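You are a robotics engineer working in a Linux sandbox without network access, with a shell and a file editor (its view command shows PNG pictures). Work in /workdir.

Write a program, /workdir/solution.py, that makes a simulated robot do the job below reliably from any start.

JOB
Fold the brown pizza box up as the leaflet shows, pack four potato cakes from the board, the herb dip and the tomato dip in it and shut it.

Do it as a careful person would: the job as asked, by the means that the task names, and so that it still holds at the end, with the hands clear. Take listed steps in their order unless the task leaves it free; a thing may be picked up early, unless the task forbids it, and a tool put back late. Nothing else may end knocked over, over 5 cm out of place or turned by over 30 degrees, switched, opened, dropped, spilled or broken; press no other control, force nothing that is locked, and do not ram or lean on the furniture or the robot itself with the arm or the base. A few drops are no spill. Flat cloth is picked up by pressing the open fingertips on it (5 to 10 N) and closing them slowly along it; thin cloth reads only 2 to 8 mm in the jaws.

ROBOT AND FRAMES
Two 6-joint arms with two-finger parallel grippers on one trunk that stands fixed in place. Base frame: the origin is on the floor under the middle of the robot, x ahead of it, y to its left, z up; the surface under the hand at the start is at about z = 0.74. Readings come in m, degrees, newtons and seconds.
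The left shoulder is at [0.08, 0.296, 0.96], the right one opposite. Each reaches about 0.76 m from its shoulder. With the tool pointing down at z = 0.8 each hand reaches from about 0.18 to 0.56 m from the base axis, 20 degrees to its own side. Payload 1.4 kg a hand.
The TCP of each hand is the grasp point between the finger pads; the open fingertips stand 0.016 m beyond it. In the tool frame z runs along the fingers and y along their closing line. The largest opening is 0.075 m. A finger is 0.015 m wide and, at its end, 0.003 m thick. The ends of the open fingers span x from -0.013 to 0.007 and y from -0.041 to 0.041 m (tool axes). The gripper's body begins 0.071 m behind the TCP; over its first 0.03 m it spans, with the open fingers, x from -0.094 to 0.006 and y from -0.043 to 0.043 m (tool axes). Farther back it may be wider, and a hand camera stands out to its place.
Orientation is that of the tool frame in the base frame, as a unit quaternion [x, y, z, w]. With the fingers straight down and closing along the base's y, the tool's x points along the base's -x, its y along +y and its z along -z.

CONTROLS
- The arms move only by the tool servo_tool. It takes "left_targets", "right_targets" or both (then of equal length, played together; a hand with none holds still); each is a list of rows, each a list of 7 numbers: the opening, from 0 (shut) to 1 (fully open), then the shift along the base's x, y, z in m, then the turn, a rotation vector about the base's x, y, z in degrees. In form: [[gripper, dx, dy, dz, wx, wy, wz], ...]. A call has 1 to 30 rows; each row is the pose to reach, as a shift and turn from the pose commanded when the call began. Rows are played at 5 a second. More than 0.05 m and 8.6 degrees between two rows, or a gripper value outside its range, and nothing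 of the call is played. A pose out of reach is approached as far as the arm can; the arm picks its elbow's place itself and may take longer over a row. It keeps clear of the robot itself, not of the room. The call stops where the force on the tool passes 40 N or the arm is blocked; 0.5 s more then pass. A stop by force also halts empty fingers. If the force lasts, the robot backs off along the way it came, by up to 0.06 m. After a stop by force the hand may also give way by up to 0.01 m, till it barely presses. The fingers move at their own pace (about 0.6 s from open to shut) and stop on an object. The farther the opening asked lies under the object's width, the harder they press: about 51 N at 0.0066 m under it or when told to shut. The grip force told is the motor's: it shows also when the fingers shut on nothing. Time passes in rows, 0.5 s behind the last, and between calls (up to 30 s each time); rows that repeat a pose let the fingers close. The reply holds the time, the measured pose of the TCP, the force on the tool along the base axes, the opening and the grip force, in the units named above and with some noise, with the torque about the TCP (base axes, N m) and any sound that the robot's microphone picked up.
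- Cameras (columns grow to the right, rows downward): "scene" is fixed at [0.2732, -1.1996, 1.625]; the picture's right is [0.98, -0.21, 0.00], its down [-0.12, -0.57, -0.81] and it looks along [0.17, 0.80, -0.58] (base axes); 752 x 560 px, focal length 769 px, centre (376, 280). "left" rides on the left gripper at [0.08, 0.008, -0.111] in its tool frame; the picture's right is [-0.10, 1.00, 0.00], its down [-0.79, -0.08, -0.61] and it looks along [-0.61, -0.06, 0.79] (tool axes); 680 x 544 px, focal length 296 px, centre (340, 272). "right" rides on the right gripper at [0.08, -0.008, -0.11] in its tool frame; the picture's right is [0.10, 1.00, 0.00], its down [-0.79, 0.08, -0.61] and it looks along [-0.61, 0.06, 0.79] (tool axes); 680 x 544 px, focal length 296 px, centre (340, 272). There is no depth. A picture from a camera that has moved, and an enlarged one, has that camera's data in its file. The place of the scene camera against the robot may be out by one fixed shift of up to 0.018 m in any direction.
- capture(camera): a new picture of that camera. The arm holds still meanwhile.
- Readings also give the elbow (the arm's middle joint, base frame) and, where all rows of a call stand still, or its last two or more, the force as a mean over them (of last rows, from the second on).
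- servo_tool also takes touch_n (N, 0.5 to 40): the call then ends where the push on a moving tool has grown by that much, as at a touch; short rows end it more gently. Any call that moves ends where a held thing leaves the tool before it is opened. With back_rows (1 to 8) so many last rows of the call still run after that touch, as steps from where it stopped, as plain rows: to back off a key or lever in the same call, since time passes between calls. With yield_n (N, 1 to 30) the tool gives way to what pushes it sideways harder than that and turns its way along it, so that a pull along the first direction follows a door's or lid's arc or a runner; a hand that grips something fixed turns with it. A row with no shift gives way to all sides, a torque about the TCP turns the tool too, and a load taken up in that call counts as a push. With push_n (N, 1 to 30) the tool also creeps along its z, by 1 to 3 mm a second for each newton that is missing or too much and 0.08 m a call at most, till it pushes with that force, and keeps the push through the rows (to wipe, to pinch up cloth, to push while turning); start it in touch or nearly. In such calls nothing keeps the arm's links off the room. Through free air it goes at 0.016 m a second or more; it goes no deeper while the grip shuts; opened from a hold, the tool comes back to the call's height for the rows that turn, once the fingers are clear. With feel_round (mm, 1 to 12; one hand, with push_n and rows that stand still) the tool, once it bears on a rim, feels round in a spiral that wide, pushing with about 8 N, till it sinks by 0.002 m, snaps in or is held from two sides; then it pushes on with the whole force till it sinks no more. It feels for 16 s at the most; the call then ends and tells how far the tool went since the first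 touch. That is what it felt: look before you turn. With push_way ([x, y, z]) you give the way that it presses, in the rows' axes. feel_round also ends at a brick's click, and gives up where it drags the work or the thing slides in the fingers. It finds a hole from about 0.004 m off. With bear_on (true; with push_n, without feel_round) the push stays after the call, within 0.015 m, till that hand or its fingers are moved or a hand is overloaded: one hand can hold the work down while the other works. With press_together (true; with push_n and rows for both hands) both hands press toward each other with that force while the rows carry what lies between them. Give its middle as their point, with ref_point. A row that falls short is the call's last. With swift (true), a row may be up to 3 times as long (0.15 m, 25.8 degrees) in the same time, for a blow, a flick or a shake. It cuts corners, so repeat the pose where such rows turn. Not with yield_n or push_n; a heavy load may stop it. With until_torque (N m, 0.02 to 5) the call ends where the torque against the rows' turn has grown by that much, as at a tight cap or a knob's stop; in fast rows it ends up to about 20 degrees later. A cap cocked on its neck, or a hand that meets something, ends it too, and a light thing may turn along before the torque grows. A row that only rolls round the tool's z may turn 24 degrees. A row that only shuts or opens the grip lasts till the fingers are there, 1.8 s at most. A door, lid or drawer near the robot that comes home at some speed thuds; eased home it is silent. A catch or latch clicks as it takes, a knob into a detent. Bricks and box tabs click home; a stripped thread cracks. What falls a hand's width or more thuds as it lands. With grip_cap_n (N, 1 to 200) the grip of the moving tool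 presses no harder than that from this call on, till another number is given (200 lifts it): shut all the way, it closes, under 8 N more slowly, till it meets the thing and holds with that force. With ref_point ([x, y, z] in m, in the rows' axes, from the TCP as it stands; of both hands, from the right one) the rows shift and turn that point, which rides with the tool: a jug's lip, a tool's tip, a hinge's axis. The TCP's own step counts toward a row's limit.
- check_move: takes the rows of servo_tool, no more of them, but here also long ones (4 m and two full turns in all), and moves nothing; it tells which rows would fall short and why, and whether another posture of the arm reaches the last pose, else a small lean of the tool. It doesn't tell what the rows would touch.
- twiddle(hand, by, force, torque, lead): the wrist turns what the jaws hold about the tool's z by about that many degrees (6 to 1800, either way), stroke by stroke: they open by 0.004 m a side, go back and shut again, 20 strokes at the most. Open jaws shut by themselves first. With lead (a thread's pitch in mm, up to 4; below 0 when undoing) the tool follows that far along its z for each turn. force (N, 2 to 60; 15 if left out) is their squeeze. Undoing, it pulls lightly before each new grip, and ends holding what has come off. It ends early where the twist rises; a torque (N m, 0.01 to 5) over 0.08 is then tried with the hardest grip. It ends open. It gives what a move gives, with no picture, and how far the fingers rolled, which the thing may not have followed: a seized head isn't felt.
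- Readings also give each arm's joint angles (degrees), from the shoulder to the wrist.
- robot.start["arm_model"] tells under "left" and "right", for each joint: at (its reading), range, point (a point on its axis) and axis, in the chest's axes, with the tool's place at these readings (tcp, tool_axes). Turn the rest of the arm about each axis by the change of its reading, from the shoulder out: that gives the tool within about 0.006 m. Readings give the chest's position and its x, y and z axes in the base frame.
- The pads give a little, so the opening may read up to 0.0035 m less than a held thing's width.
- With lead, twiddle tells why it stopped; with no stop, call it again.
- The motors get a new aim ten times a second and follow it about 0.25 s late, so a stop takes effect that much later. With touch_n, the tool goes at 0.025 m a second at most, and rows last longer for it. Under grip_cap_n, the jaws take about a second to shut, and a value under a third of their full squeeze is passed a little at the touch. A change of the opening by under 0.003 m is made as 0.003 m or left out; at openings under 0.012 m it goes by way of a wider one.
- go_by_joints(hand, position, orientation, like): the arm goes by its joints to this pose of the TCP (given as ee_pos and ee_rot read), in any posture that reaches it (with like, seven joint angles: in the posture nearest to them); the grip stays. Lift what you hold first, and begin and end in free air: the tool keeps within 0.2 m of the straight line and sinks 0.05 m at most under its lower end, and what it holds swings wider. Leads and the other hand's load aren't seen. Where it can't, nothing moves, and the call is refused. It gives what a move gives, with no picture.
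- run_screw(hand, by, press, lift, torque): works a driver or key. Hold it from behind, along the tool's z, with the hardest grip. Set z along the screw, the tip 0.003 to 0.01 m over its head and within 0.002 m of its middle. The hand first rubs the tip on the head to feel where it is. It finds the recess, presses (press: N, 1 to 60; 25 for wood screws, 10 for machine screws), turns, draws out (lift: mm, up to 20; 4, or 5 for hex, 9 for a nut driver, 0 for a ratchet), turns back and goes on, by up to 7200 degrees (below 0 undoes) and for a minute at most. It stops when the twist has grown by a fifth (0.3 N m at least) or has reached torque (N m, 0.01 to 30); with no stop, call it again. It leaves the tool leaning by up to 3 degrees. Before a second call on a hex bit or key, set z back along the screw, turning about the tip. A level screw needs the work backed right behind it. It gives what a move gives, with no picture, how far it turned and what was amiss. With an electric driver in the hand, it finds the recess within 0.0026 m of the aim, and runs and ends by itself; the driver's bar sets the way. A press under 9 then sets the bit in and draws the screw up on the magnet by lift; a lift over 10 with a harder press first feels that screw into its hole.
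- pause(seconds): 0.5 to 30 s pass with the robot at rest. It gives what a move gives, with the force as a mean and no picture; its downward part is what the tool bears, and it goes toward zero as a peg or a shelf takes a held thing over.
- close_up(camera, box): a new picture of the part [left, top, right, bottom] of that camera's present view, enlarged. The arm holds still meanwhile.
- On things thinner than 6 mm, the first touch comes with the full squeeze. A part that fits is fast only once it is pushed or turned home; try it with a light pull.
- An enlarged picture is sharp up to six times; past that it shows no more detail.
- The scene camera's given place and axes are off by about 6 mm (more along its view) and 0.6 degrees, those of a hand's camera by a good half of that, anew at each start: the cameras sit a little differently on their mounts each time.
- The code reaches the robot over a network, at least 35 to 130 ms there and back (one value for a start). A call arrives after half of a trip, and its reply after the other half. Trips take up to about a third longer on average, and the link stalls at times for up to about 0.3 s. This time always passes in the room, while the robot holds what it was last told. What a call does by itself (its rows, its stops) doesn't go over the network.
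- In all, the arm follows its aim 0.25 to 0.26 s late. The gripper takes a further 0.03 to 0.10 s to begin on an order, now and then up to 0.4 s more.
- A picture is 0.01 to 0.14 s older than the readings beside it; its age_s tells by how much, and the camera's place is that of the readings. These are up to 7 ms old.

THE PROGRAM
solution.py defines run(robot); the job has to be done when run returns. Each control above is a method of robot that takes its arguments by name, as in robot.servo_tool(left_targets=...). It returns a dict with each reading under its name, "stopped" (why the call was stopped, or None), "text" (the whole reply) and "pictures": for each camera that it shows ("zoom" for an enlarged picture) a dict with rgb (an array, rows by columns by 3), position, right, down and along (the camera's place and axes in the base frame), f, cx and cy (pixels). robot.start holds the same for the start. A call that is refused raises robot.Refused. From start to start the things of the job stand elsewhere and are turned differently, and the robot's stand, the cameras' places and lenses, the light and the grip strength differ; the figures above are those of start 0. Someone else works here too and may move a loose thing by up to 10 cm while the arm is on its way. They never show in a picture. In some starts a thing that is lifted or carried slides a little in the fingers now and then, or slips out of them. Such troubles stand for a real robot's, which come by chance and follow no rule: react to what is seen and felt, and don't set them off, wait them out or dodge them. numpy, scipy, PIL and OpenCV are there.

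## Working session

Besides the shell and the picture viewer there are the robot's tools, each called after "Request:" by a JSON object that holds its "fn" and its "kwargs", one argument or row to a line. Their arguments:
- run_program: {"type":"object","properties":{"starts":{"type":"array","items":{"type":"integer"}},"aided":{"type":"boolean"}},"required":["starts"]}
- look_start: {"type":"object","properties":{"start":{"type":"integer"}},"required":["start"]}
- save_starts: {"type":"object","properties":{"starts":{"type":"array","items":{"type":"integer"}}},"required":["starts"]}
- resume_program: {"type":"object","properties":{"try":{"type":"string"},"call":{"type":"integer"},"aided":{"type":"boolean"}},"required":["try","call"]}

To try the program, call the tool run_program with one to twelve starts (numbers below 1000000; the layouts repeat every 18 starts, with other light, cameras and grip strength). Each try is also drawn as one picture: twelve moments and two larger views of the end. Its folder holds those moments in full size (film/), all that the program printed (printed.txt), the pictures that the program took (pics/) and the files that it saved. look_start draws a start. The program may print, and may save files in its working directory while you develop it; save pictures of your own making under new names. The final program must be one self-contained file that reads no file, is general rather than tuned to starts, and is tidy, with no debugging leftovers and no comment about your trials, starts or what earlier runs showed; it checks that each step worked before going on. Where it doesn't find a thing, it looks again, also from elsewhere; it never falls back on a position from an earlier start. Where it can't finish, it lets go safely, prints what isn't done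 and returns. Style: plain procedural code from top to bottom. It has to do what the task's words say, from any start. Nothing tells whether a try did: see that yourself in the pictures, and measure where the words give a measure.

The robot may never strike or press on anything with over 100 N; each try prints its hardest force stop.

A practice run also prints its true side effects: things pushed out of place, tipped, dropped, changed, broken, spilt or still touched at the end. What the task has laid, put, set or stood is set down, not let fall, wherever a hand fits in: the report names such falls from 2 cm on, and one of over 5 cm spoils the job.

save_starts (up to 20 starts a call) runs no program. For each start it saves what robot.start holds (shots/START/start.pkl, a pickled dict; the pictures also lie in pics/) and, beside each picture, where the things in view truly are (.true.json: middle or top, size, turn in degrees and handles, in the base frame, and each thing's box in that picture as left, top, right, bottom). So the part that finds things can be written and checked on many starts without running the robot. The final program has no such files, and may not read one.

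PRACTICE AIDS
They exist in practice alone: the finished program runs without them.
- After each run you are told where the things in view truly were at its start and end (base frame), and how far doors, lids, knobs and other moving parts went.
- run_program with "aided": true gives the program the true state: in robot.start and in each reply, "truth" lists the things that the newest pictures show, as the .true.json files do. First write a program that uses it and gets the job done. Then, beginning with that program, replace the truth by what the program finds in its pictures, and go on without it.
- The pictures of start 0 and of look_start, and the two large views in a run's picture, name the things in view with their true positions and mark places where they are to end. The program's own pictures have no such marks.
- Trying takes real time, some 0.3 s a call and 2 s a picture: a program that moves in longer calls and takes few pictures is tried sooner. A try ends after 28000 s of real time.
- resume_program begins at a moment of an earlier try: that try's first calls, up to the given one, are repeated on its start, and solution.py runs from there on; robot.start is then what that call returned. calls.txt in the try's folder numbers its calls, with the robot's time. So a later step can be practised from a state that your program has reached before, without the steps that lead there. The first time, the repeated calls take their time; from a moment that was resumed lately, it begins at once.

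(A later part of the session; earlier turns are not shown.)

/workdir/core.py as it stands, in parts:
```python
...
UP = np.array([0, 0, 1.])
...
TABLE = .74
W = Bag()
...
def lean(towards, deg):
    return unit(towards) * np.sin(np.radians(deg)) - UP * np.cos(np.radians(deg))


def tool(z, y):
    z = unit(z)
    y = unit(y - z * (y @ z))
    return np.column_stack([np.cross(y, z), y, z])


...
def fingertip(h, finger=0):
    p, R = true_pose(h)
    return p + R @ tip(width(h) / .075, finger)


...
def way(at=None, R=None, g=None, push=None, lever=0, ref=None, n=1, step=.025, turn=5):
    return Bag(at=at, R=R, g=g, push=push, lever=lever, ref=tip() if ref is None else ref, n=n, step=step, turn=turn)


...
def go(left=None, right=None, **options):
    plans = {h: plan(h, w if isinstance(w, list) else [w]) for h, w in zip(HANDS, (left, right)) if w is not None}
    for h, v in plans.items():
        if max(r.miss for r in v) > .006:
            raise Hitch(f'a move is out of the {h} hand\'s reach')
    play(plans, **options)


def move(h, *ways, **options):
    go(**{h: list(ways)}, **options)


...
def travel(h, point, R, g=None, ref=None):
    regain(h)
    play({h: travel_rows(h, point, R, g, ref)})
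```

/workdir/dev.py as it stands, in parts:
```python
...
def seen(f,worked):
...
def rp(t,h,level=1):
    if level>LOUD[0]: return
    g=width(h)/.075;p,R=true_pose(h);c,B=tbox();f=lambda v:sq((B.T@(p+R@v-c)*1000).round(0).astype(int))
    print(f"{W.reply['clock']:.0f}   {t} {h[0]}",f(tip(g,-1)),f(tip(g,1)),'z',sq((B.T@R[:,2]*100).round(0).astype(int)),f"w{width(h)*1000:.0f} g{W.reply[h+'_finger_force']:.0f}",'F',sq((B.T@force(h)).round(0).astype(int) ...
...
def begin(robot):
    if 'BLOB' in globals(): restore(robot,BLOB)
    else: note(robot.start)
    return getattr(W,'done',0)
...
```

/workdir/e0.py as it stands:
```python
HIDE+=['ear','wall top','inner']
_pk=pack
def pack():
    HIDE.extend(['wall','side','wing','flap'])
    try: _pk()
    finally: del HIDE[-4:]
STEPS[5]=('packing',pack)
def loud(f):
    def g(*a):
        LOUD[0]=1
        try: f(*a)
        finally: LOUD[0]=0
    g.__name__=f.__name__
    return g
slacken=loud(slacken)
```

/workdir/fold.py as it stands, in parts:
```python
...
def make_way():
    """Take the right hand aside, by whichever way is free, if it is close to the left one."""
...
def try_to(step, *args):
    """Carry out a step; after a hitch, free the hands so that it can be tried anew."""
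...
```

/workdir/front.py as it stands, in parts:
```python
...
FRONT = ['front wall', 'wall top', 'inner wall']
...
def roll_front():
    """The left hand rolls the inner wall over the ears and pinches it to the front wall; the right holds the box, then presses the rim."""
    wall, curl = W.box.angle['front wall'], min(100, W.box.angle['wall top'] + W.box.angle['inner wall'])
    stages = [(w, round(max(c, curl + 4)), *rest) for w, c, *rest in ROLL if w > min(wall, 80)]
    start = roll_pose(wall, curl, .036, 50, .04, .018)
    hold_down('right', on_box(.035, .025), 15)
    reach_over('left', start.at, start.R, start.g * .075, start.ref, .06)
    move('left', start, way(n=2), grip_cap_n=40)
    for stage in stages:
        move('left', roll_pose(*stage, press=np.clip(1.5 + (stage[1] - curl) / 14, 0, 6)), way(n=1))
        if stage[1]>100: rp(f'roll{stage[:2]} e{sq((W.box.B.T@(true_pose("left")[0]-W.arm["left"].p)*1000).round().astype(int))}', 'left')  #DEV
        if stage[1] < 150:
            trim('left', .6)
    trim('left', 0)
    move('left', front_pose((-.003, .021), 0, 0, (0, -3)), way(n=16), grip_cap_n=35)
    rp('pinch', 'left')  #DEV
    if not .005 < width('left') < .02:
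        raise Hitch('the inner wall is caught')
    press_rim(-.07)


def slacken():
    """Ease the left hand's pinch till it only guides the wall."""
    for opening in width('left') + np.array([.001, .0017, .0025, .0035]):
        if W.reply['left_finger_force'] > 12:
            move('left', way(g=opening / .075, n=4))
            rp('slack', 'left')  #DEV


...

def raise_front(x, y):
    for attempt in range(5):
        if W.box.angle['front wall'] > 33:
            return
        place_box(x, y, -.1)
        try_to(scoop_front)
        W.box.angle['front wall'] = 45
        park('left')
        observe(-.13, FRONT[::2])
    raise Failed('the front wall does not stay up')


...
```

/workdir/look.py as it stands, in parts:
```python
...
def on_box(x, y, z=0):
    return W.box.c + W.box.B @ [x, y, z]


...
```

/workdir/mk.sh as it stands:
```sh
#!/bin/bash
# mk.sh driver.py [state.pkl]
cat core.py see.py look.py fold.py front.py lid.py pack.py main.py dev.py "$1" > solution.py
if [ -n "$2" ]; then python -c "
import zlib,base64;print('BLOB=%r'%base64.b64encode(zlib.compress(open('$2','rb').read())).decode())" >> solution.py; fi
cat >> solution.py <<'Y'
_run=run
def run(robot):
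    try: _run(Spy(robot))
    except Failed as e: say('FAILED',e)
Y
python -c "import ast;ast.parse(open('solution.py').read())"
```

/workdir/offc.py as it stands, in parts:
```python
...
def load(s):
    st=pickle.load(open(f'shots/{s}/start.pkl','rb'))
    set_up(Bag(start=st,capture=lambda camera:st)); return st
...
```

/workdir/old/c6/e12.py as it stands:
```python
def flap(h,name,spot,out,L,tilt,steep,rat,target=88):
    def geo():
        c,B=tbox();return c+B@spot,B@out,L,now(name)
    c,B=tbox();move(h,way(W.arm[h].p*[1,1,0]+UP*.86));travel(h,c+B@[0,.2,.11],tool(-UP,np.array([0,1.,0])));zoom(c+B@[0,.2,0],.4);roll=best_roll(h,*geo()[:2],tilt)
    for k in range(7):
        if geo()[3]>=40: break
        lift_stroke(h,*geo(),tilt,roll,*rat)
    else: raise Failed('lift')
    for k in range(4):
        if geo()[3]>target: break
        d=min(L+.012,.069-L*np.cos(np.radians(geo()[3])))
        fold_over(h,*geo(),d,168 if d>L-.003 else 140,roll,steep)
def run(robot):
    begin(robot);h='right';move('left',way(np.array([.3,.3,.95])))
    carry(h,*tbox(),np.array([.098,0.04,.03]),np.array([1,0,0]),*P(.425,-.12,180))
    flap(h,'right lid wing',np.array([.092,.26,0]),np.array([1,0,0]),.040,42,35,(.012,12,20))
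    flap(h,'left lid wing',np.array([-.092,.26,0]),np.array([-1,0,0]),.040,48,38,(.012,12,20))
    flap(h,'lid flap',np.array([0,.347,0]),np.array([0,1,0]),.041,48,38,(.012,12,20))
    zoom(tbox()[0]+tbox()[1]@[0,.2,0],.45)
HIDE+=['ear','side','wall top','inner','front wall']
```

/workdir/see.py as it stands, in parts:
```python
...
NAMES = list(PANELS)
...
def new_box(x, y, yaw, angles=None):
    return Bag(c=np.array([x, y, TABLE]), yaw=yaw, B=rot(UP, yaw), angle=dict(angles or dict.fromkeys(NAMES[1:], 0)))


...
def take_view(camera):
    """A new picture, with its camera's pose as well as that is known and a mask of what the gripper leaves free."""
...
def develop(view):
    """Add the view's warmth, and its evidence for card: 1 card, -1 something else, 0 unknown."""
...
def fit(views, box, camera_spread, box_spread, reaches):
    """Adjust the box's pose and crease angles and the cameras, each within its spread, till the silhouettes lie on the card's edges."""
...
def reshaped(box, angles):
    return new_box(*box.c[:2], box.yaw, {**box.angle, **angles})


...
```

Request:
{"fn": "run_program", "kwargs": {
  "starts": [2,3,5,6,12,13,15,17],
  "aided": true
}}

```text
start 2: the program ran to its end; ended at 687 s after 461 calls; force stops 2, the hardest at 40 N; side effects: none; picture: runs/105_start2/film.png
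truly, at the start (base frame, m): brown pizza box middle [0.472, -0.199, 0.741], turned 180.0 degrees; potato cake middle [0.529, 0.287, 0.758], turned 1.0 degrees; brown pizza box inside top [0.472, -0.2, 0.743], turned 180.0 degrees; potato cake middle [0.529, 0.2, 0.758], turned 141.0 degrees; potato cake middle [0.443, 0.283, 0.758], turned 71.0 degrees; potato cake middle [0.443, 0.195, 0.758], turned -149.0 degrees; herb dip middle [0.531, 0.109, 0.761], turned -179.0 degrees; tomato dip middle [0.445, 0.107, 0.761], turned -179.0 degrees; brown pizza box right front ear middle [0.351, -0.07, 0.741], turned to -0.0 degrees (shut 90.0, open 0.0); board middle [0.487, 0.196, 0.744], turned -179.0 degrees; brown pizza box right side middle [0.35, -0.198, 0.741], turned to 0.0 degrees (shut 90.0, open 0.0); brown pizza box wall top middle [0.474, -0.043, 0.741], turned to -0.0 degrees (shut 90.0, open 0.0); brown pizza box front wall middle [0.473, -0.071, 0.741], turned to -0.0 degrees (shut 90.0, open 0.0); brown pizza box inner wall middle [0.474, -0.014, 0.741], turned to 0.0 degrees (shut 90.0, open 0.0); brown pizza box right back ear middle [0.349, -0.325, 0.741], turned to 0.0 degrees (shut 90.0, open 0.0); brown pizza box left front ear middle [0.595, -0.072, 0.741], turned to -0.0 degrees (shut 90.0, open 0.0)
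truly, at the end (base frame, m): brown pizza box middle [0.403, -0.269, 0.742], turned -177.0 degrees; potato cake middle [0.529, 0.287, 0.758], turned 1.0 degrees; brown pizza box inside top [0.403, -0.27, 0.743], turned -177.0 degrees; potato cake middle [0.529, 0.2, 0.758], turned 141.0 degrees; potato cake middle [0.443, 0.283, 0.758], turned 71.0 degrees; potato cake middle [0.443, 0.195, 0.758], turned -149.0 degrees; herb dip middle [0.531, 0.109, 0.761], turned -179.0 degrees; tomato dip middle [0.445, 0.107, 0.761], turned -179.0 degrees; brown pizza box right lid wing middle [0.303, -0.527, 0.742], turned to 0.1 degrees (shut 90.0, open 0.0); brown pizza box right back ear middle [0.309, -0.4, 0.767], turned to 0.2 degrees (shut 90.0, open 0.0); brown pizza box lid middle [0.415, -0.518, 0.741], turned to 0.0 degrees (shut 90.0, open 0.0); brown pizza box lid flap middle [0.42, -0.635, 0.742], turned to 0.0 degrees (shut 90.0, open 0.0); brown pizza box back wall middle [0.409, -0.396, 0.742], turned to -0.0 degrees (shut 90.0, open 0.0); board middle [0.487, 0.196, 0.744], turned -179.0 degrees; brown pizza box right side middle [0.303, -0.274, 0.767], turned to 81.4 degrees (shut 90.0, open 0.0); brown pizza box left lid wing middle [0.527, -0.516, 0.742], turned to 0.3 degrees (shut 90.0, open 0.0)
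truly, parts that move: brown pizza box right front ear turns from 90 (shut) to 0 (open) degrees: -0 at the start, -1.1 to 0.2 on the way, -0.1 at the end; brown pizza box right side turns from 90 (shut) to 0 (open) degrees: 0 at the start, 0 to 121.6 on the way, 81.4 at the end; brown pizza box wall top turns from 90 (shut) to 0 (open) degrees: -0 at the start, -0 to 11.1 on the way, 1.8 at the end; brown pizza box front wall turns from 90 (shut) to 0 (open) degrees: -0 at the start, -0.8 to 0.5 on the way, 0.5 at the end; brown pizza box inner wall turns from 90 (shut) to 0 (open) degrees: 0 at the start, 0 to 55.6 on the way, 22.9 at the end; brown pizza box right back ear turns from 90 (shut) to 0 (open) degrees: 0 at the start, -1.1 to 0.2 on the way, 0.2 at the end; brown pizza box left front ear turns from 90 (shut) to 0 (open) degrees: -0 at the start, -27.7 to 0.4 on the way, -12.4 at the end; brown pizza box right lid wing turns from 90 (shut) to 0 (open) degrees: 0 at the start, 0 to 0.1 on the way, 0.1 at the end
food 79; up 429; FAILED the far front ear does not stay in

start 3: the program ran to its end; ended at 1187 s after 906 calls; force stops 1, the hardest at 40 N; side effects: none; picture: runs/105_start3/film.png
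truly, at the start (base frame, m): brown pizza box middle [0.457, -0.194, 0.741], turned 170.0 degrees; potato cake middle [0.482, 0.121, 0.758], turned -156.0 degrees; brown pizza box inside top [0.457, -0.195, 0.743], turned 170.0 degrees; potato cake middle [0.421, 0.182, 0.758], turned 134.0 degrees; potato cake middle [0.485, 0.241, 0.758], turned -86.0 degrees; potato cake middle [0.546, 0.181, 0.758], turned -16.0 degrees; herb dip middle [0.55, 0.305, 0.761], turned -46.0 degrees; tomato dip middle [0.609, 0.243, 0.761], turned -46.0 degrees; brown pizza box right front ear middle [0.359, -0.047, 0.741], turned to -0.0 degrees (shut 90.0, open 0.0); brown pizza box right side middle [0.337, -0.173, 0.741], turned to 0.0 degrees (shut 90.0, open 0.0); brown pizza box front wall middle [0.479, -0.068, 0.741], turned to -0.0 degrees (shut 90.0, open 0.0); brown pizza box wall top middle [0.484, -0.04, 0.741], turned to -0.0 degrees (shut 90.0, open 0.0); board middle [0.516, 0.213, 0.744], turned -46.0 degrees; brown pizza box inner wall middle [0.489, -0.012, 0.741], turned to 0.0 degrees (shut 90.0, open 0.0); brown pizza box right back ear middle [0.315, -0.298, 0.741], turned to 0.0 degrees (shut 90.0, open 0.0); brown pizza box back wall middle [0.436, -0.319, 0.741], turned to -0.0 degrees (shut 90.0, open 0.0)
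truly, at the end (base frame, m): brown pizza box middle [0.385, -0.207, 0.741], turned -179.0 degrees; potato cake middle [0.482, 0.121, 0.758], turned -156.0 degrees; potato cake middle [0.421, 0.182, 0.758], turned 134.0 degrees; potato cake middle [0.485, 0.241, 0.758], turned -86.0 degrees; potato cake middle [0.546, 0.181, 0.758], turned -16.0 degrees; herb dip middle [0.55, 0.305, 0.761], turned -46.0 degrees; tomato dip middle [0.609, 0.243, 0.761], turned -46.0 degrees; brown pizza box right lid wing middle [0.277, -0.462, 0.742], turned to 0.1 degrees (shut 90.0, open 0.0); brown pizza box lid flap middle [0.39, -0.574, 0.742], turned to 0.0 degrees (shut 90.0, open 0.0); brown pizza box lid middle [0.389, -0.457, 0.742], turned to -0.0 degrees (shut 90.0, open 0.0); brown pizza box right back ear middle [0.316, -0.307, 0.77], turned to 88.8 degrees (shut 90.0, open 0.0); board middle [0.516, 0.213, 0.744], turned -46.0 degrees; brown pizza box back wall middle [0.387, -0.335, 0.742], turned to 0.0 degrees (shut 90.0, open 0.0); brown pizza box left lid wing middle [0.501, -0.459, 0.742], turned to 0.2 degrees (shut 90.0, open 0.0); brown pizza box left back ear middle [0.455, -0.306, 0.768], turned to 87.2 degrees (shut 90.0, open 0.0)
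truly, parts that move: brown pizza box right front ear turns from 90 (shut) to 0 (open) degrees: -0 at the start, -1.1 to 164.7 on the way, 89.1 at the end; brown pizza box right side turns from 90 (shut) to 0 (open) degrees: 0 at the start, 0 to 128.2 on the way, 83.7 at the end; brown pizza box front wall turns from 90 (shut) to 0 (open) degrees: -0 at the start, -1 to 90.6 on the way, 52.1 at the end; brown pizza box wall top turns from 90 (shut) to 0 (open) degrees: -0 at the start, -1.6 to 69.9 on the way, 16.7 at the end; brown pizza box inner wall turns from 90 (shut) to 0 (open) degrees: 0 at the start, -0.4 to 121.8 on the way, 70.8 at the end; brown pizza box right back ear turns from 90 (shut) to 0 (open) degrees: 0 at the start, -0.9 to 89.6 on the way, 88.8 at the end; brown pizza box back wall turns from 90 (shut) to 0 (open) degrees: -0 at the start, -0.4 to 5.8 on the way, 0 at the end; brown pizza box right lid wing turns from 90 (shut) to 0 (open) degrees: 0 at the start, 0 to 0.1 on the way, 0.1 at the end
food 79; up 422; in 522; FAILED the front wall does not click home

start 5: the program ran to its end; ended at 1052 s after 719 calls; force stops 0; side effects: cake box front is still touched; cake box inner is still touched; picture: runs/105_start5/film.png
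truly, at the start (base frame, m): brown pizza box middle [0.463, -0.121, 0.741], turned 173.0 degrees; potato cake middle [0.554, 0.168, 0.758], turned -106.0 degrees; brown pizza box inside top [0.463, -0.123, 0.743], turned 173.0 degrees; potato cake middle [0.468, 0.16, 0.758], turned -176.0 degrees; potato cake middle [0.463, 0.247, 0.758], turned -36.0 degrees; potato cake middle [0.549, 0.256, 0.758], turned 34.0 degrees; herb dip middle [0.455, 0.338, 0.761], turned 4.0 degrees; tomato dip middle [0.541, 0.344, 0.761], turned 4.0 degrees; brown pizza box right side middle [0.342, -0.107, 0.741], turned to 0.0 degrees (shut 90.0, open 0.0); brown pizza box right front ear middle [0.357, 0.019, 0.741], turned to -0.0 degrees (shut 90.0, open 0.0); brown pizza box right back ear middle [0.327, -0.233, 0.741], turned to 0.0 degrees (shut 90.0, open 0.0); brown pizza box front wall middle [0.478, 0.005, 0.741], turned to -0.0 degrees (shut 90.0, open 0.0); brown pizza box wall top middle [0.481, 0.034, 0.741], turned to -0.0 degrees (shut 90.0, open 0.0); brown pizza box inner wall middle [0.485, 0.062, 0.741], turned to 0.0 degrees (shut 90.0, open 0.0); brown pizza box back wall middle [0.448, -0.248, 0.741], turned to -0.0 degrees (shut 90.0, open 0.0); brown pizza box right lid wing middle [0.322, -0.359, 0.741], turned to 0.0 degrees (shut 90.0, open 0.0)
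truly, at the end (base frame, m): brown pizza box middle [0.323, 0.271, 0.887], turned -179.0 degrees; potato cake middle [0.554, 0.168, 0.758], turned -106.0 degrees; potato cake middle [0.468, 0.16, 0.758], turned -176.0 degrees; potato cake middle [0.463, 0.247, 0.758], turned -36.0 degrees; potato cake middle [0.549, 0.256, 0.758], turned 34.0 degrees; herb dip middle [0.455, 0.338, 0.761], turned 4.0 degrees; tomato dip middle [0.541, 0.344, 0.761], turned 4.0 degrees; brown pizza box right front ear middle [0.274, 0.368, 0.944], turned to 90.0 degrees (shut 90.0, open 0.0); brown pizza box wall top middle [0.347, 0.369, 0.936], turned to 60.0 degrees (shut 90.0, open 0.0); brown pizza box inner wall middle [0.336, 0.366, 0.915], turned to 119.5 degrees (shut 90.0, open 0.0); brown pizza box front wall middle [0.334, 0.372, 0.912], turned to 90.5 degrees (shut 90.0, open 0.0); brown pizza box right side middle [0.249, 0.269, 0.956], turned to 88.3 degrees (shut 90.0, open 0.0); brown pizza box left front ear middle [0.394, 0.37, 0.881], turned to 90.0 degrees (shut 90.0, open 0.0); brown pizza box left side middle [0.421, 0.273, 0.864], turned to 88.5 degrees (shut 90.0, open 0.0); board middle [0.505, 0.253, 0.744], turned 4.0 degrees; brown pizza box lid middle [0.316, 0.024, 0.866], turned to -3.7 degrees (shut 90.0, open 0.0)
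truly, parts that move: brown pizza box right side turns from 90 (shut) to 0 (open) degrees: 0 at the start, 0 to 129.8 on the way, 88.3 at the end; brown pizza box right front ear turns from 90 (shut) to 0 (open) degrees: -0 at the start, -1 to 163.9 on the way, 90 at the end; brown pizza box right back ear turns from 90 (shut) to 0 (open) degrees: 0 at the start, -0.7 to 164.6 on the way, 88.6 at the end; brown pizza box front wall turns from 90 (shut) to 0 (open) degrees: -0 at the start, -1 to 90.6 on the way, 90.5 at the end; brown pizza box wall top turns from 90 (shut) to 0 (open) degrees: -0 at the start, -0 to 69.9 on the way, 60 at the end; brown pizza box inner wall turns from 90 (shut) to 0 (open) degrees: 0 at the start, -0.8 to 127.3 on the way, 119.5 at the end; brown pizza box back wall turns from 90 (shut) to 0 (open) degrees: -0 at the start, -4.8 to 0.2 on the way, -4.8 at the end; brown pizza box right lid wing turns from 90 (shut) to 0 (open) degrees: 0 at the start, 0 to 0.1 on the way, 0.1 at the end
food 79; up 443; in 543; FAILED the box is not seen in the shape it should have

start 6: the program ran to its end; ended at 1798 s after 1200 calls; force stops 0; side effects: none; picture: runs/105_start6/film.png
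truly, at the start (base frame, m): brown pizza box middle [0.481, -0.189, 0.741], turned 165.0 degrees; potato cake middle [0.372, 0.106, 0.758], turned 145.0 degrees; brown pizza box inside top [0.481, -0.19, 0.743], turned 165.0 degrees; potato cake middle [0.457, 0.083, 0.758], turned -75.0 degrees; potato cake middle [0.476, 0.167, 0.758], turned -145.0 degrees; potato cake middle [0.392, 0.19, 0.758], turned 75.0 degrees; herb dip middle [0.564, 0.144, 0.761], turned -105.0 degrees; tomato dip middle [0.542, 0.061, 0.761], turned -105.0 degrees; brown pizza box right side middle [0.363, -0.157, 0.741], turned to 0.0 degrees (shut 90.0, open 0.0); brown pizza box right front ear middle [0.395, -0.034, 0.741], turned to -0.0 degrees (shut 90.0, open 0.0); brown pizza box right back ear middle [0.331, -0.28, 0.741], turned to 0.0 degrees (shut 90.0, open 0.0); brown pizza box front wall middle [0.513, -0.065, 0.741], turned to -0.0 degrees (shut 90.0, open 0.0); brown pizza box wall top middle [0.521, -0.038, 0.741], turned to -0.0 degrees (shut 90.0, open 0.0); brown pizza box back wall middle [0.449, -0.312, 0.741], turned to -0.0 degrees (shut 90.0, open 0.0); brown pizza box inner wall middle [0.528, -0.01, 0.741], turned to 0.0 degrees (shut 90.0, open 0.0); brown pizza box right lid wing middle [0.308, -0.404, 0.741], turned to 0.0 degrees (shut 90.0, open 0.0)
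truly, at the end (base frame, m): board middle [0.468, 0.126, 0.744], turned -105.0 degrees; brown pizza box wall top middle [0.392, 0.021, 0.793], turned to 77.5 degrees (shut 90.0, open 0.0); brown pizza box front wall middle [0.392, 0.025, 0.767], turned to 89.6 degrees (shut 90.0, open 0.0); brown pizza box inner wall middle [0.392, 0.018, 0.769], turned to 101.5 degrees (shut 90.0, open 0.0)
truly, parts that move: brown pizza box right side turns from 90 (shut) to 0 (open) degrees: 0 at the start, 0 to 128.6 on the way, 89.9 at the end; brown pizza box right front ear turns from 90 (shut) to 0 (open) degrees: -0 at the start, -1.2 to 163.4 on the way, 89.6 at the end; brown pizza box right back ear turns from 90 (shut) to 0 (open) degrees: 0 at the start, -1.1 to 164.1 on the way, 89.5 at the end; brown pizza box front wall turns from 90 (shut) to 0 (open) degrees: -0 at the start, -0.9 to 90.9 on the way, 89.6 at the end; brown pizza box wall top turns from 90 (shut) to 0 (open) degrees: -0 at the start, -0 to 80.3 on the way, 77.5 at the end; brown pizza box back wall turns from 90 (shut) to 0 (open) degrees: -0 at the start, -0.7 to 90.6 on the way, 89 at the end; brown pizza box inner wall turns from 90 (shut) to 0 (open) degrees: 0 at the start, 0 to 121.9 on the way, 101.5 at the end; brown pizza box right lid wing turns from 90 (shut) to 0 (open) degrees: 0 at the start, 0 to 130.5 on the way, 90.6 at the end
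food 79; up 416; in 532; wall 682; wings 974; lid 1026; packing 1164; box 1196;

start 12: the program ran to its end; ended at 1032 s after 714 calls; force stops 1, the hardest at 40 N; side effects: none; picture: runs/105_start12/film.png
truly, at the start (base frame, m): brown pizza box middle [0.483, -0.223, 0.741], turned 167.0 degrees; potato cake middle [0.544, 0.108, 0.758], turned -79.0 degrees; brown pizza box inside top [0.483, -0.225, 0.743], turned 167.0 degrees; potato cake middle [0.525, 0.192, 0.758], turned -9.0 degrees; potato cake middle [0.438, 0.176, 0.758], turned 131.0 degrees; potato cake middle [0.458, 0.092, 0.758], turned 61.0 degrees; herb dip middle [0.369, 0.074, 0.761], turned 101.0 degrees; tomato dip middle [0.352, 0.158, 0.761], turned 101.0 degrees; brown pizza box right side middle [0.364, -0.196, 0.741], turned to 0.0 degrees (shut 90.0, open 0.0); brown pizza box right front ear middle [0.393, -0.072, 0.741], turned to -0.0 degrees (shut 90.0, open 0.0); brown pizza box front wall middle [0.511, -0.099, 0.741], turned to -0.0 degrees (shut 90.0, open 0.0); brown pizza box right back ear middle [0.336, -0.32, 0.741], turned to 0.0 degrees (shut 90.0, open 0.0); brown pizza box wall top middle [0.518, -0.071, 0.741], turned to -0.0 degrees (shut 90.0, open 0.0); brown pizza box inner wall middle [0.524, -0.043, 0.741], turned to 0.0 degrees (shut 90.0, open 0.0); brown pizza box back wall middle [0.455, -0.348, 0.741], turned to -0.0 degrees (shut 90.0, open 0.0); board middle [0.447, 0.133, 0.744], turned 101.0 degrees
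truly, at the end (base frame, m): brown pizza box middle [0.402, -0.273, 0.742], turned -176.0 degrees; potato cake middle [0.544, 0.108, 0.758], turned -79.0 degrees; brown pizza box inside top [0.402, -0.275, 0.743], turned -176.0 degrees; potato cake middle [0.525, 0.192, 0.758], turned -9.0 degrees; potato cake middle [0.438, 0.176, 0.758], turned 131.0 degrees; potato cake middle [0.458, 0.092, 0.758], turned 61.0 degrees; herb dip middle [0.369, 0.074, 0.761], turned 101.0 degrees; tomato dip middle [0.352, 0.158, 0.761], turned 101.0 degrees; brown pizza box right lid wing middle [0.308, -0.534, 0.742], turned to 0.1 degrees (shut 90.0, open 0.0); brown pizza box right back ear middle [0.337, -0.377, 0.771], turned to 88.5 degrees (shut 90.0, open 0.0); brown pizza box lid middle [0.42, -0.522, 0.741], turned to 0.0 degrees (shut 90.0, open 0.0); brown pizza box lid flap middle [0.428, -0.639, 0.742], turned to 0.1 degrees (shut 90.0, open 0.0); brown pizza box back wall middle [0.411, -0.4, 0.742], turned to -0.0 degrees (shut 90.0, open 0.0); brown pizza box right side middle [0.302, -0.281, 0.767], turned to 82.2 degrees (shut 90.0, open 0.0); brown pizza box left back ear middle [0.483, -0.368, 0.772], turned to 86.8 degrees (shut 90.0, open 0.0); board middle [0.447, 0.133, 0.744], turned 101.0 degrees
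truly, parts that move: brown pizza box right side turns from 90 (shut) to 0 (open) degrees: 0 at the start, 0 to 127.9 on the way, 82.2 at the end; brown pizza box right front ear turns from 90 (shut) to 0 (open) degrees: -0 at the start, -0.8 to 164 on the way, 88.9 at the end; brown pizza box front wall turns from 90 (shut) to 0 (open) degrees: -0 at the start, -0.8 to 70.7 on the way, 34.7 at the end; brown pizza box right back ear turns from 90 (shut) to 0 (open) degrees: 0 at the start, -1.3 to 162.9 on the way, 88.5 at the end; brown pizza box wall top turns from 90 (shut) to 0 (open) degrees: -0 at the start, -0 to 16.3 on the way, 6.7 at the end; brown pizza box inner wall turns from 90 (shut) to 0 (open) degrees: 0 at the start, -1.3 to 50.7 on the way, 22.4 at the end; brown pizza box back wall turns from 90 (shut) to 0 (open) degrees: -0 at the start, -0.2 to 0.2 on the way, -0 at the end; brown pizza box right lid wing turns from 90 (shut) to 0 (open) degrees: 0 at the start, 0 to 0.2 on the way, 0.1 at the end
food 79; up 443; in 515; FAILED the front wall does not stay up

start 13: the program ran to its end; ended at 2148 s after 1466 calls; force stops 0; side effects: none; picture: runs/105_start13/film.png
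truly, at the start (base frame, m): brown pizza box middle [0.512, -0.174, 0.741], turned 177.0 degrees; potato cake middle [0.431, 0.198, 0.758], turned 97.0 degrees; brown pizza box inside top [0.512, -0.176, 0.743], turned 177.0 degrees; potato cake middle [0.517, 0.208, 0.758], turned -123.0 degrees; potato cake middle [0.531, 0.123, 0.758], turned -53.0 degrees; potato cake middle [0.444, 0.113, 0.758], turned 167.0 degrees; herb dip middle [0.607, 0.221, 0.761], turned -83.0 degrees; tomato dip middle [0.618, 0.136, 0.761], turned -83.0 degrees; brown pizza box right side middle [0.39, -0.167, 0.741], turned to 0.0 degrees (shut 90.0, open 0.0); brown pizza box right front ear middle [0.398, -0.04, 0.741], turned to -0.0 degrees (shut 90.0, open 0.0); brown pizza box right back ear middle [0.383, -0.293, 0.741], turned to 0.0 degrees (shut 90.0, open 0.0); brown pizza box front wall middle [0.52, -0.047, 0.741], turned to -0.0 degrees (shut 90.0, open 0.0); brown pizza box wall top middle [0.521, -0.018, 0.741], turned to -0.0 degrees (shut 90.0, open 0.0); brown pizza box inner wall middle [0.523, 0.01, 0.741], turned to 0.0 degrees (shut 90.0, open 0.0); brown pizza box back wall middle [0.504, -0.301, 0.741], turned to -0.0 degrees (shut 90.0, open 0.0); brown pizza box right lid wing middle [0.385, -0.42, 0.741], turned to 0.0 degrees (shut 90.0, open 0.0)
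truly, at the end (base frame, m): brown pizza box wall top middle [0.386, 0.045, 0.793], turned to 76.3 degrees (shut 90.0, open 0.0); board middle [0.525, 0.167, 0.744], turned -83.0 degrees; brown pizza box front wall middle [0.386, 0.049, 0.767], turned to 89.6 degrees (shut 90.0, open 0.0); brown pizza box inner wall middle [0.386, 0.042, 0.769], turned to 102.7 degrees (shut 90.0, open 0.0); brown pizza box lid flap middle [0.387, 0.037, 0.768], turned to 87.0 degrees (shut 90.0, open 0.0)
truly, parts that move: brown pizza box right side turns from 90 (shut) to 0 (open) degrees: 0 at the start, 0 to 128.2 on the way, 90 at the end; brown pizza box right front ear turns from 90 (shut) to 0 (open) degrees: -0 at the start, -1.2 to 164.5 on the way, 89.6 at the end; brown pizza box right back ear turns from 90 (shut) to 0 (open) degrees: 0 at the start, -0.8 to 165 on the way, 89.7 at the end; brown pizza box front wall turns from 90 (shut) to 0 (open) degrees: -0 at the start, -1 to 90.5 on the way, 89.6 at the end; brown pizza box wall top turns from 90 (shut) to 0 (open) degrees: -0 at the start, -1.3 to 79.9 on the way, 76.3 at the end; brown pizza box inner wall turns from 90 (shut) to 0 (open) degrees: 0 at the start, -1.4 to 124.1 on the way, 102.7 at the end; brown pizza box back wall turns from 90 (shut) to 0 (open) degrees: -0 at the start, -0.5 to 90.5 on the way, 88 at the end; brown pizza box right lid wing turns from 90 (shut) to 0 (open) degrees: 0 at the start, 0 to 123.5 on the way, 90.4 at the end
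food 79; up 535; in 651; wall 936; wings 1238; lid 1288; packing 1426; box 1461;

start 15: the program ran to its end; ended at 1815 s after 1241 calls; force stops 1, the hardest at 40 N; side effects: potato cake broken; picture: runs/105_start15/film.png
truly, at the start (base frame, m): brown pizza box middle [0.441, -0.233, 0.741], turned 154.0 degrees; potato cake middle [0.496, 0.166, 0.758], turned -61.0 degrees; brown pizza box inside top [0.441, -0.234, 0.743], turned 154.0 degrees; potato cake middle [0.453, 0.241, 0.758], turned 9.0 degrees; potato cake middle [0.419, 0.125, 0.758], turned 79.0 degrees; potato cake middle [0.375, 0.199, 0.758], turned 149.0 degrees; herb dip middle [0.34, 0.08, 0.761], turned 119.0 degrees; tomato dip middle [0.298, 0.156, 0.761], turned 119.0 degrees; brown pizza box right front ear middle [0.389, -0.064, 0.741], turned to -0.0 degrees (shut 90.0, open 0.0); brown pizza box right side middle [0.332, -0.178, 0.741], turned to 0.0 degrees (shut 90.0, open 0.0); brown pizza box front wall middle [0.498, -0.119, 0.741], turned to -0.0 degrees (shut 90.0, open 0.0); brown pizza box wall top middle [0.511, -0.093, 0.741], turned to -0.0 degrees (shut 90.0, open 0.0); brown pizza box right back ear middle [0.276, -0.292, 0.741], turned to 0.0 degrees (shut 90.0, open 0.0); brown pizza box inner wall middle [0.523, -0.068, 0.741], turned to 0.0 degrees (shut 90.0, open 0.0); board middle [0.396, 0.161, 0.744], turned 119.0 degrees; brown pizza box back wall middle [0.385, -0.347, 0.741], turned to -0.0 degrees (shut 90.0, open 0.0)
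truly, at the end (base frame, m): board middle [0.396, 0.166, 0.744], turned 117.0 degrees; brown pizza box wall top middle [0.387, 0.03, 0.793], turned to 78.7 degrees (shut 90.0, open 0.0); brown pizza box front wall middle [0.386, 0.033, 0.767], turned to 89.6 degrees (shut 90.0, open 0.0); brown pizza box inner wall middle [0.387, 0.026, 0.769], turned to 100.3 degrees (shut 90.0, open 0.0)
truly, parts that move: brown pizza box right front ear turns from 90 (shut) to 0 (open) degrees: -0 at the start, -0.7 to 165.1 on the way, 89.6 at the end; brown pizza box right side turns from 90 (shut) to 0 (open) degrees: 0 at the start, 0 to 94.5 on the way, 89.9 at the end; brown pizza box front wall turns from 90 (shut) to 0 (open) degrees: -0 at the start, -1 to 91.1 on the way, 89.6 at the end; brown pizza box wall top turns from 90 (shut) to 0 (open) degrees: -0 at the start, -0 to 82.6 on the way, 78.7 at the end; brown pizza box right back ear turns from 90 (shut) to 0 (open) degrees: 0 at the start, -0.5 to 164.9 on the way, 89.5 at the end; brown pizza box inner wall turns from 90 (shut) to 0 (open) degrees: 0 at the start, 0 to 121.2 on the way, 100.3 at the end; brown pizza box back wall turns from 90 (shut) to 0 (open) degrees: -0 at the start, -0.8 to 90.5 on the way, 88.6 at the end; brown pizza box lid flap turns from 90 (shut) to 0 (open) degrees: 0 at the start, -0.1 to 134.7 on the way, 87.2 at the end
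food 79; up 429; in 529; wall 681; wings 988; lid 1041; packing 1201; box 1236;

start 17: the program ran to its end; ended at 1184 s after 814 calls; force stops 1, the hardest at 40 N; side effects: cake box front is still touched; cake box inner is still touched; picture: runs/105_start17/film.png
truly, at the start (base frame, m): brown pizza box middle [0.532, -0.142, 0.741], turned 169.0 degrees; potato cake middle [0.39, 0.214, 0.758], turned 107.0 degrees; brown pizza box inside top [0.531, -0.144, 0.743], turned 169.0 degrees; potato cake middle [0.417, 0.133, 0.758], turned 177.0 degrees; potato cake middle [0.502, 0.157, 0.758], turned -43.0 degrees; potato cake middle [0.474, 0.239, 0.758], turned -113.0 degrees; herb dip middle [0.561, 0.266, 0.761], turned -73.0 degrees; tomato dip middle [0.586, 0.183, 0.761], turned -73.0 degrees; brown pizza box right side middle [0.412, -0.119, 0.741], turned to 0.0 degrees (shut 90.0, open 0.0); brown pizza box right front ear middle [0.436, 0.006, 0.741], turned to -0.0 degrees (shut 90.0, open 0.0); brown pizza box right back ear middle [0.388, -0.244, 0.741], turned to 0.0 degrees (shut 90.0, open 0.0); brown pizza box front wall middle [0.556, -0.017, 0.741], turned to -0.0 degrees (shut 90.0, open 0.0); brown pizza box wall top middle [0.561, 0.011, 0.741], turned to -0.0 degrees (shut 90.0, open 0.0); brown pizza box back wall middle [0.508, -0.267, 0.741], turned to -0.0 degrees (shut 90.0, open 0.0); brown pizza box inner wall middle [0.567, 0.039, 0.741], turned to 0.0 degrees (shut 90.0, open 0.0); brown pizza box right lid wing middle [0.374, -0.369, 0.741], turned to 0.0 degrees (shut 90.0, open 0.0)
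truly, at the end (base frame, m): brown pizza box middle [0.326, 0.269, 0.887], turned -179.0 degrees; potato cake middle [0.39, 0.214, 0.758], turned 107.0 degrees; brown pizza box inside top [0.327, 0.267, 0.888], turned -179.0 degrees; potato cake middle [0.417, 0.133, 0.758], turned 177.0 degrees; potato cake middle [0.502, 0.157, 0.758], turned -43.0 degrees; potato cake middle [0.474, 0.239, 0.758], turned -113.0 degrees; herb dip middle [0.561, 0.266, 0.761], turned -73.0 degrees; tomato dip middle [0.586, 0.183, 0.761], turned -73.0 degrees; brown pizza box wall top middle [0.351, 0.366, 0.934], turned to 60.1 degrees (shut 90.0, open 0.0); brown pizza box inner wall middle [0.34, 0.363, 0.914], turned to 119.4 degrees (shut 90.0, open 0.0); brown pizza box front wall middle [0.338, 0.37, 0.911], turned to 90.5 degrees (shut 90.0, open 0.0); brown pizza box right side middle [0.254, 0.267, 0.957], turned to 88.3 degrees (shut 90.0, open 0.0); brown pizza box left front ear middle [0.398, 0.367, 0.878], turned to 90.0 degrees (shut 90.0, open 0.0); brown pizza box left side middle [0.423, 0.269, 0.861], turned to 88.5 degrees (shut 90.0, open 0.0); brown pizza box right back ear middle [0.279, 0.168, 0.941], turned to 88.5 degrees (shut 90.0, open 0.0); brown pizza box left back ear middle [0.399, 0.17, 0.874], turned to 87.4 degrees (shut 90.0, open 0.0)
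truly, parts that move: brown pizza box right side turns from 90 (shut) to 0 (open) degrees: 0 at the start, 0 to 126.7 on the way, 88.3 at the end; brown pizza box right front ear turns from 90 (shut) to 0 (open) degrees: -0 at the start, -0.9 to 165.2 on the way, 90 at the end; brown pizza box right back ear turns from 90 (shut) to 0 (open) degrees: 0 at the start, -1.3 to 164.6 on the way, 88.5 at the end; brown pizza box front wall turns from 90 (shut) to 0 (open) degrees: -0 at the start, -1 to 90.6 on the way, 90.5 at the end; brown pizza box wall top turns from 90 (shut) to 0 (open) degrees: -0 at the start, -0 to 69.5 on the way, 60.1 at the end; brown pizza box back wall turns from 90 (shut) to 0 (open) degrees: -0 at the start, -5.1 to 0.5 on the way, -4.7 at the end; brown pizza box inner wall turns from 90 (shut) to 0 (open) degrees: 0 at the start, -1.2 to 121.9 on the way, 119.4 at the end; brown pizza box right lid wing turns from 90 (shut) to 0 (open) degrees: 0 at the start, -0.1 to 0.1 on the way, -0.1 at the end
food 79; up 542; in 642; FAILED the box is not seen in the shape it should have
```

```bash
cd /workdir; ./lg2.sh 105 | cut -c1-900
```

```text
== 105_start12
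<elbow surveyl 32> <edge 0.268> <stock 3 c53,-415:89 c133,-380:89 c96,-304:80 c17,-339:79 h178,-266:84 t213,-344:89> |79
 . . iw=2 iw=16 iw=26 ns=15 ns=28 .  <HITCH lift_stroke row 2 (right):  40 N (the readings are from after the stop)> ns=37 . ns=66 ns=77 . ns=81 . fs=9 . fs=27 . fs=44 .  fs=90 |443
 <HITCH bend_ear the right cannot reach [ 0.495 -0.143  0.826]> ffe=98 fbe=81 . nfe=88 nbe=84 |515
 . fw=32 iw=35 fw=32 iw=36 iw=35 fw=32 fw=32 iw=36 iw=35 fw=33
== 105_start13
<elbow surveyl 33> <edge 0.328> <stock 3 c104,-367:91 c18,-382:85 c-1,-299:75 c89,-281:74 h-70,-400:82 t-87,-316:67> |79
 . . iw=0 iw=1 iw=2 . iw=1 iw=3 iw=2 iw=16 iw=30 . ns=16 ns=29 ns=64 . ns=78 . ns=81 . fs=6 fs=23 . fs=38 . fs=71 fs=87 |535
 . ffe=90 . fbe=83 . nfe=90 nbe=85 |651
 . fw=35 iw=37 .  [765:1,-1,0.9 76/141] <1172   slack l 54,-91,26 53,-100,26 z -38,0,-93 w9 g9 F -1,1,2 b 0,0 fw=90 ls=88 rs=88>  <1187   slack l 53,-88,25 53,-100,25 z -38,1,-93 w12 g4 F 3,-5,0 b 0,3 fw=90 ls=88 rs=88>  wt=45 fw=51 iw=66    <HITCH roll_front the inner wall is caught> wt=48 fw=47 iw=46 [908:1,0,1.3 81/148] <1319   slack l 55,-88,19 55,-101,19 z -38,1,-93 w13 g0 F -1,4,0 b 0,1 fw=90 ls=88 rs=88>  {heard: click, click']} fw=93 |936
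 . nw=14 nw=30 nw=41 nw=65 . nw=94 . fw=12 fw=23 fw=36 . fw=68 . fw=94 . f=15 f=30 f=70 |1238
 . l=-1 bw=31 |1288
 l=-1 bw=31 <stock 3 c-56,-270:91 c-143,-276:85 c-153,-192:75 c-62,-183:74 h-233,-284:81 t-240,-199:66> [1317:3,-68,1.9 63/113] [1335:2,-98,0.3 41/150] . . . . l=-0 bw=31 <stock 1 c41,1:86 c41,59:79 c-28,-1:72 c-31,52:62 h-32,-56:87 t39,-54:89> |1426
  l=88 bw=91 |1461

== 105_start15
<elbow surveyl 33> <edge 0.232> <stock 3 c202,-430:95 c253,-359:93 c130,-382:89 c182,-312:76 h231,-237:88 t302,-286:76> |79
 . . iw=15 iw=29 ns=17 . ns=27 ns=40 . ns=69 ns=79 . ns=80 . fs=11 . fs=28 . fs=67 fs=88 |429
 ffe=87 . fbe=80 . nfe=88 nbe=83 |529
 . iw=36 fw=41 .  [643:0,0,1.1 74/141] <957   slack l 56,-93,15 56,-103,15 z -37,0,-93 w10 g3 F 0,3,5 b -1,0 fw=90 ls=88 rs=88>  {heard: click, click']} <972   slack l 56,-93,18 57,-103,18 z -36,-1,-93 w10 g2 F -1,2,-4 b 1,-1 fw=90 ls=89 rs=89> fw=93 |681
 . nw=16 nw=28 nw=67 nw=94 . fw=-0 fw=0 fw=8 fw=22 fw=39 .  <HITCH lift_stroke row 12 (right):  40 N (the readings are from after the stop)> fw=57 . fw=92 . f=15 f=30 f=69 |988
 . bw=31 l=-0 |1041
 bw=31 l=-0 <stock 2 c10,-283:92 c-68,-323:81 c-31,-207:70 c-108,-243:48 h48,-166:88 t88,-241:67> <food 1062 tomato dip box 89,-241 err -58,11 NONE> <HITCH transfer the tomato dip is not where it was> bw=33 l=-2 <stock 2 c9,-285:92 c-69,-325:80 c-33,-210:70 c-109,-244:47 h47,-168:88 t34,-230:72> [1092:2,-108,1.2 38/98] [1110:1,-93,0.9 43/65] . [1146:-2,114,-2.1 21/68] . . bw=30 l=1 <stock 1 c42,-49:83 c-29,-51:81 c43,6:79 c41,58:69 h-33,3:83 t-33,60:72> |1201
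  bw=90 l=91 |1236

== 105_start17
<elbow surveyl 33> <edge 0.28> <stock 3 c129,-363:94 c207,-323:91 c87,-288:86 c167,-247:71 h50,-406:88 t10,-330:78> |79
 . . iw=5 . iw=6 iw=20 iw=32 . ns=17 ns=29 ns=40 . ns=66 .  ns=77 . ns=82 . fs=10 .  <HITCH lift_stroke row 12 (right):  40 N (the readings are from after the stop)> fs=13 . fs=31 . fs=45 .  fs=89 |542
 ffe=87 . fbe=82 . nfe=90 nbe=85 |642
 fw=37 iw=38 . [740:1,2,0.4 87/169] <1098   slack l 54,-92,19 53,-103,19 z -39,0,-92 w10 g12 F 0,1,6 b 0,3 fw=90 ls=88 rs=88>  <1113   slack l 53,-92,22 53,-102,22 z -37,0,-93 w10 g4 F -1,0,0 b 1,2 fw=90 ls=88 rs=88> <HITCH roll_front right row 2: the arm would meet the other arm; short by 0.004 m and 1.0 degree> [781:5,-432,-8.0 6/194] [787:-46,-270,-48.3 16/307] [793:19,-126,-13.4 28/302] [804:18,-269,166.7 46/311] [812:-2,-193,-172.0 20/250]
== 105_start2
<elbow surveyl 33> <edge 0.272> <stock 3 c34,-396:93 c-53,-401:90 c35,-483:80 c-50,-487:65 h-55,-311:79 t32,-308:75> |79
 . iw=15 iw=26 ns=17  <HITCH lift_stroke row 16 (right):  40 N (the readings are from after the stop)> ns=26 . ns=35 ns=59 ns=75 . ns=81 . fs=8  <HITCH lift_stroke row 11 (right):  40 N (the readings are from after the stop)> fs=11 . fs=30 . fs=44 . fs=88 |429
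 <HITCH bend_ear the right cannot reach [ 0.496 -0.139  0.826]> ffe=-13 <HITCH bend_ear the right cannot reach [ 0.497 -0.141  0.826]> ffe=-13 <HITCH bend_ear the right cannot reach [ 0.497 -0.141  0.826]> ffe=-13 <HITCH bend_ear the right cannot reach [ 0.496 -0.141  0.826]> ffe=-13 <HITCH bend_ear the right cannot reach [ 0.498 -0.14   0.826]> ffe=-13
== 105_start3
<elbow surveyl 33> <edge 0.288> <stock 3 c48,-434:95 c100,-365:91 c-23,-385:88 c27,-319:56 h-5,-507:63 t-74,-456:82> |79
 . . iw=6 iw=17 iw=31 ns=15  <HITCH lift_stroke row 15 (right):  40 N (the readings are from after the stop)> ns=29 . ns=36 ns=67 . ns=79 ns=83 . fs=10 fs=30 . fs=46 . fs=90 |422
 ffe=92 . fbe=81 . nfe=92 nbe=81 |522
 . fw=35 iw=37 . [636:0,1,0.1 84/142] <914   slack l 54,-95,24 54,-105,24 z -39,0,-92 w10 g10 F 0,1,6 b -1,2 fw=90 ls=88 rs=88>  <930   slack l 55,-94,24 55,-105,24 z -38,0,-93 w10 g7 F 0,-2,2 b -1,2 fw=90 ls=88 rs=88>  wt=45 iw=66 fw=51  <HITCH roll_front the inner wall is caught> wt=48 iw=45 fw=47 . <HITCH roll_front the inner wall is caught> wt=53 iw=39 fw=47 <HITCH roll_front the inner wall is caught> wt=52 iw=38 fw=47 <HITCH roll_front the inner wall is caught> wt=52 iw=40 fw=47
== 105_start5
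<elbow surveyl 33> <edge 0.284> <stock 3 c44,-366:94 c-40,-385:89 c-55,-299:79 c28,-282:76 h63,-454:70 t-22,-470:57> |79
 . . iw=6 iw=7 iw=22 iw=34 ns=19 . ns=28 ns=39 ns=67 ns=79 . ns=82 . fs=10 fs=29 . fs=44 . fs=89 |443
 ffe=88 . fbe=80 . nfe=90 nbe=83 |543
 iw=41 fw=35 . [640:-1,3,0.1 86/164] <968   slack l 53,-94,23 53,-102,23 z -39,1,-92 w9 g26 F 1,0,3 b 0,3 fw=90 ls=88 rs=88> <969   slack l 54,-93,23 53,-103,23 z -39,1,-92 w10 g2 F -1,0,4 b 0,3 fw=90 ls=88 rs=88>  <984   slack l 53,-92,20 53,-103,20 z -35,0,-94 w11 g8 F 0,1,0 b 3,0 fw=90 ls=88 rs=88>  <HITCH roll_front row 6 (right): blocked>  [690:22,-422,-7.2 9/211] [696:-49,-287,-52.7 17/269] [702:21,-138,-13.9 30/307] [711:-1,-295,-82.6 45/285] [717:35,-247,-48.4 23/193]
== 105_start6
<elbow surveyl 33> <edge 0.228> <stock 3 c184,-343:88 c182,-257:86 c95,-256:77 c97,-344:74 h7,-344:79 t7,-259:53> |79
 . . iw=15 iw=29 ns=16 ns=28 ns=64 .  ns=72 . ns=79 . ns=81 . fs=8 fs=26 . fs=73 fs=88 |416
 . ffe=88 . fbe=80 . nfe=88 nbe=83 |532
 . fw=39 iw=36 . [646:1,2,0.2 88/154] <976   slack l 53,-93,27 52,-102,27 z -39,1,-92 w9 g15 F -2,1,1 b 1,2 fw=90 ls=88 rs=88> <978   slack l 54,-92,25 54,-103,25 z -38,1,-93 w10 g1 F -1,1,2 b 1,2 fw=90 ls=88 rs=88> {heard: click, click']} <992   slack l 54,-93,23 54,-103,23 z -38,1,-93 w10 g2 F 0,-2,1 b 1,2 fw=90 ls=89 rs=89> fw=92 |682
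 . nw=11 nw=26 nw=40 nw=69 nw=95 . fw=10 fw=24 fw=42 . fw=69 fw=93 . f=17 f=32 . f=69 |974
 . l=0 bw=31 |1026
 l=-0 bw=32 <stock 3 c-9,-279:88 c15,-195:86 c-68,-169:76 c-92,-254:73 h-178,-228:80 t-153,-146:51> [1055:4,-86,2.1 28/107] [1073:2,-78,-0.2 47/83] . . . . l=1 bw=31 <stock 1 c40,1:83 c37,58:74 c-32,1:73 c-32,56:64 h-32,-57:89 t41,-59:87> |1164
 l=88 bw=91 |1196
```

```bash
cd /workdir && python - <<'P'
s=open('front.py').read()
old=s[s.index("def slacken():"):s.index("def raise_front")]
new='''def find_rim(x):
    """Bring the right hand over the pinched wall and find its rim anew, as the box has given way a little."""
    h, inward = 'right', W.box.B[:, 1]
    R = max((tool(lean(-inward, 15), roll * W.box.B[:, 0]) for roll in (1, -1)), key=lambda R: R[:, 0] @ inward)
    move(h, way(push=0 * UP, n=3), way(W.arm[h].p + UP * .07))
    travel(h, on_box(x, -.085, .105), R, 0)
    pinched = reshaped(W.box, {**dict.fromkeys(NAMES[1:7], 88), **dict(zip(FRONT, (90, 60, 120)))})
    found = fit([develop(take_view(h))], pinched, [.001, .003], np.r_[.008, .008, 3, [1.5] * 14], (20, 10, 5, 2.5))
    W.box = reshaped(found.box, W.box.angle)
    seen(found, ())  #DEV


def press_rim(x):
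    """The right hand presses the rim, and the left draws its eased pinch down, till the tabs click."""
    h, clicks = 'right', W.clicks
    for shift, pinch in ((0, 14), (-.002, 9)):
        spot = on_box(x, -.096 + shift, .058)
        move('left', way(g=0, n=3), grip_cap_n=pinch)
        rp('eased', 'left')  #DEV
        move(h, way(spot + UP * .015), way(n=2), way(spot, n=2), way(push=-5 * UP, n=2), way(push=-15 * UP, n=3))
        rp('p15', h)  #DEV
        for press, draw in ((20, 8), (25, 14), (29, 20)):
            if W.clicks == clicks and fingertip(h)[2] > TABLE + .043:
                go([way(push=-draw * UP, n=3), way(n=3)], [way(push=-press * UP, n=3), way(n=3)])
                rp(f'press{press}', h)  #DEV
                rp(f'press{press}', 'left')  #DEV
        go([way(push=0 * UP, n=5)], [way(push=0 * UP, n=5), way(spot + UP * .025)])
        if W.clicks > clicks:
            break
    make_way()
    move('left', way(g=1, n=6))


'''
s=s.replace(old,new).replace("    press_rim(-.07)\n","    find_rim(-.07)\n    press_rim(-.07)\n")
open('front.py','w').write(s)
s=open('e0.py').read().replace('slacken=loud(slacken)','press_rim=loud(press_rim)');open('e0.py','w').write(s)
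P
cat > mke12.sh <<'Y'
#!/bin/bash
python - "$@" <<'P'
import pickle,sys
r,n=sys.argv[1:3]
b=pickle.load(open(f'runs/{r}/vw{n}.pkl','rb'))[1]
open('e12.py','w').write(f'''HIDE+=['ear','side']
LOUD[0]=1
def run(robot):
    begin(robot)
    W.box=new_box({float(b.c[0])},{float(b.c[1])},{float(b.yaw)},W.box.angle)
    try_to(press_rim,-.07)
    rp('end','left')
''')
P
./mk.sh e12.py runs/$1/st$2.pkl
Y
chmod +x mke12.sh; ./mke12.sh 105_start3 636
```

```text
(no output)
```

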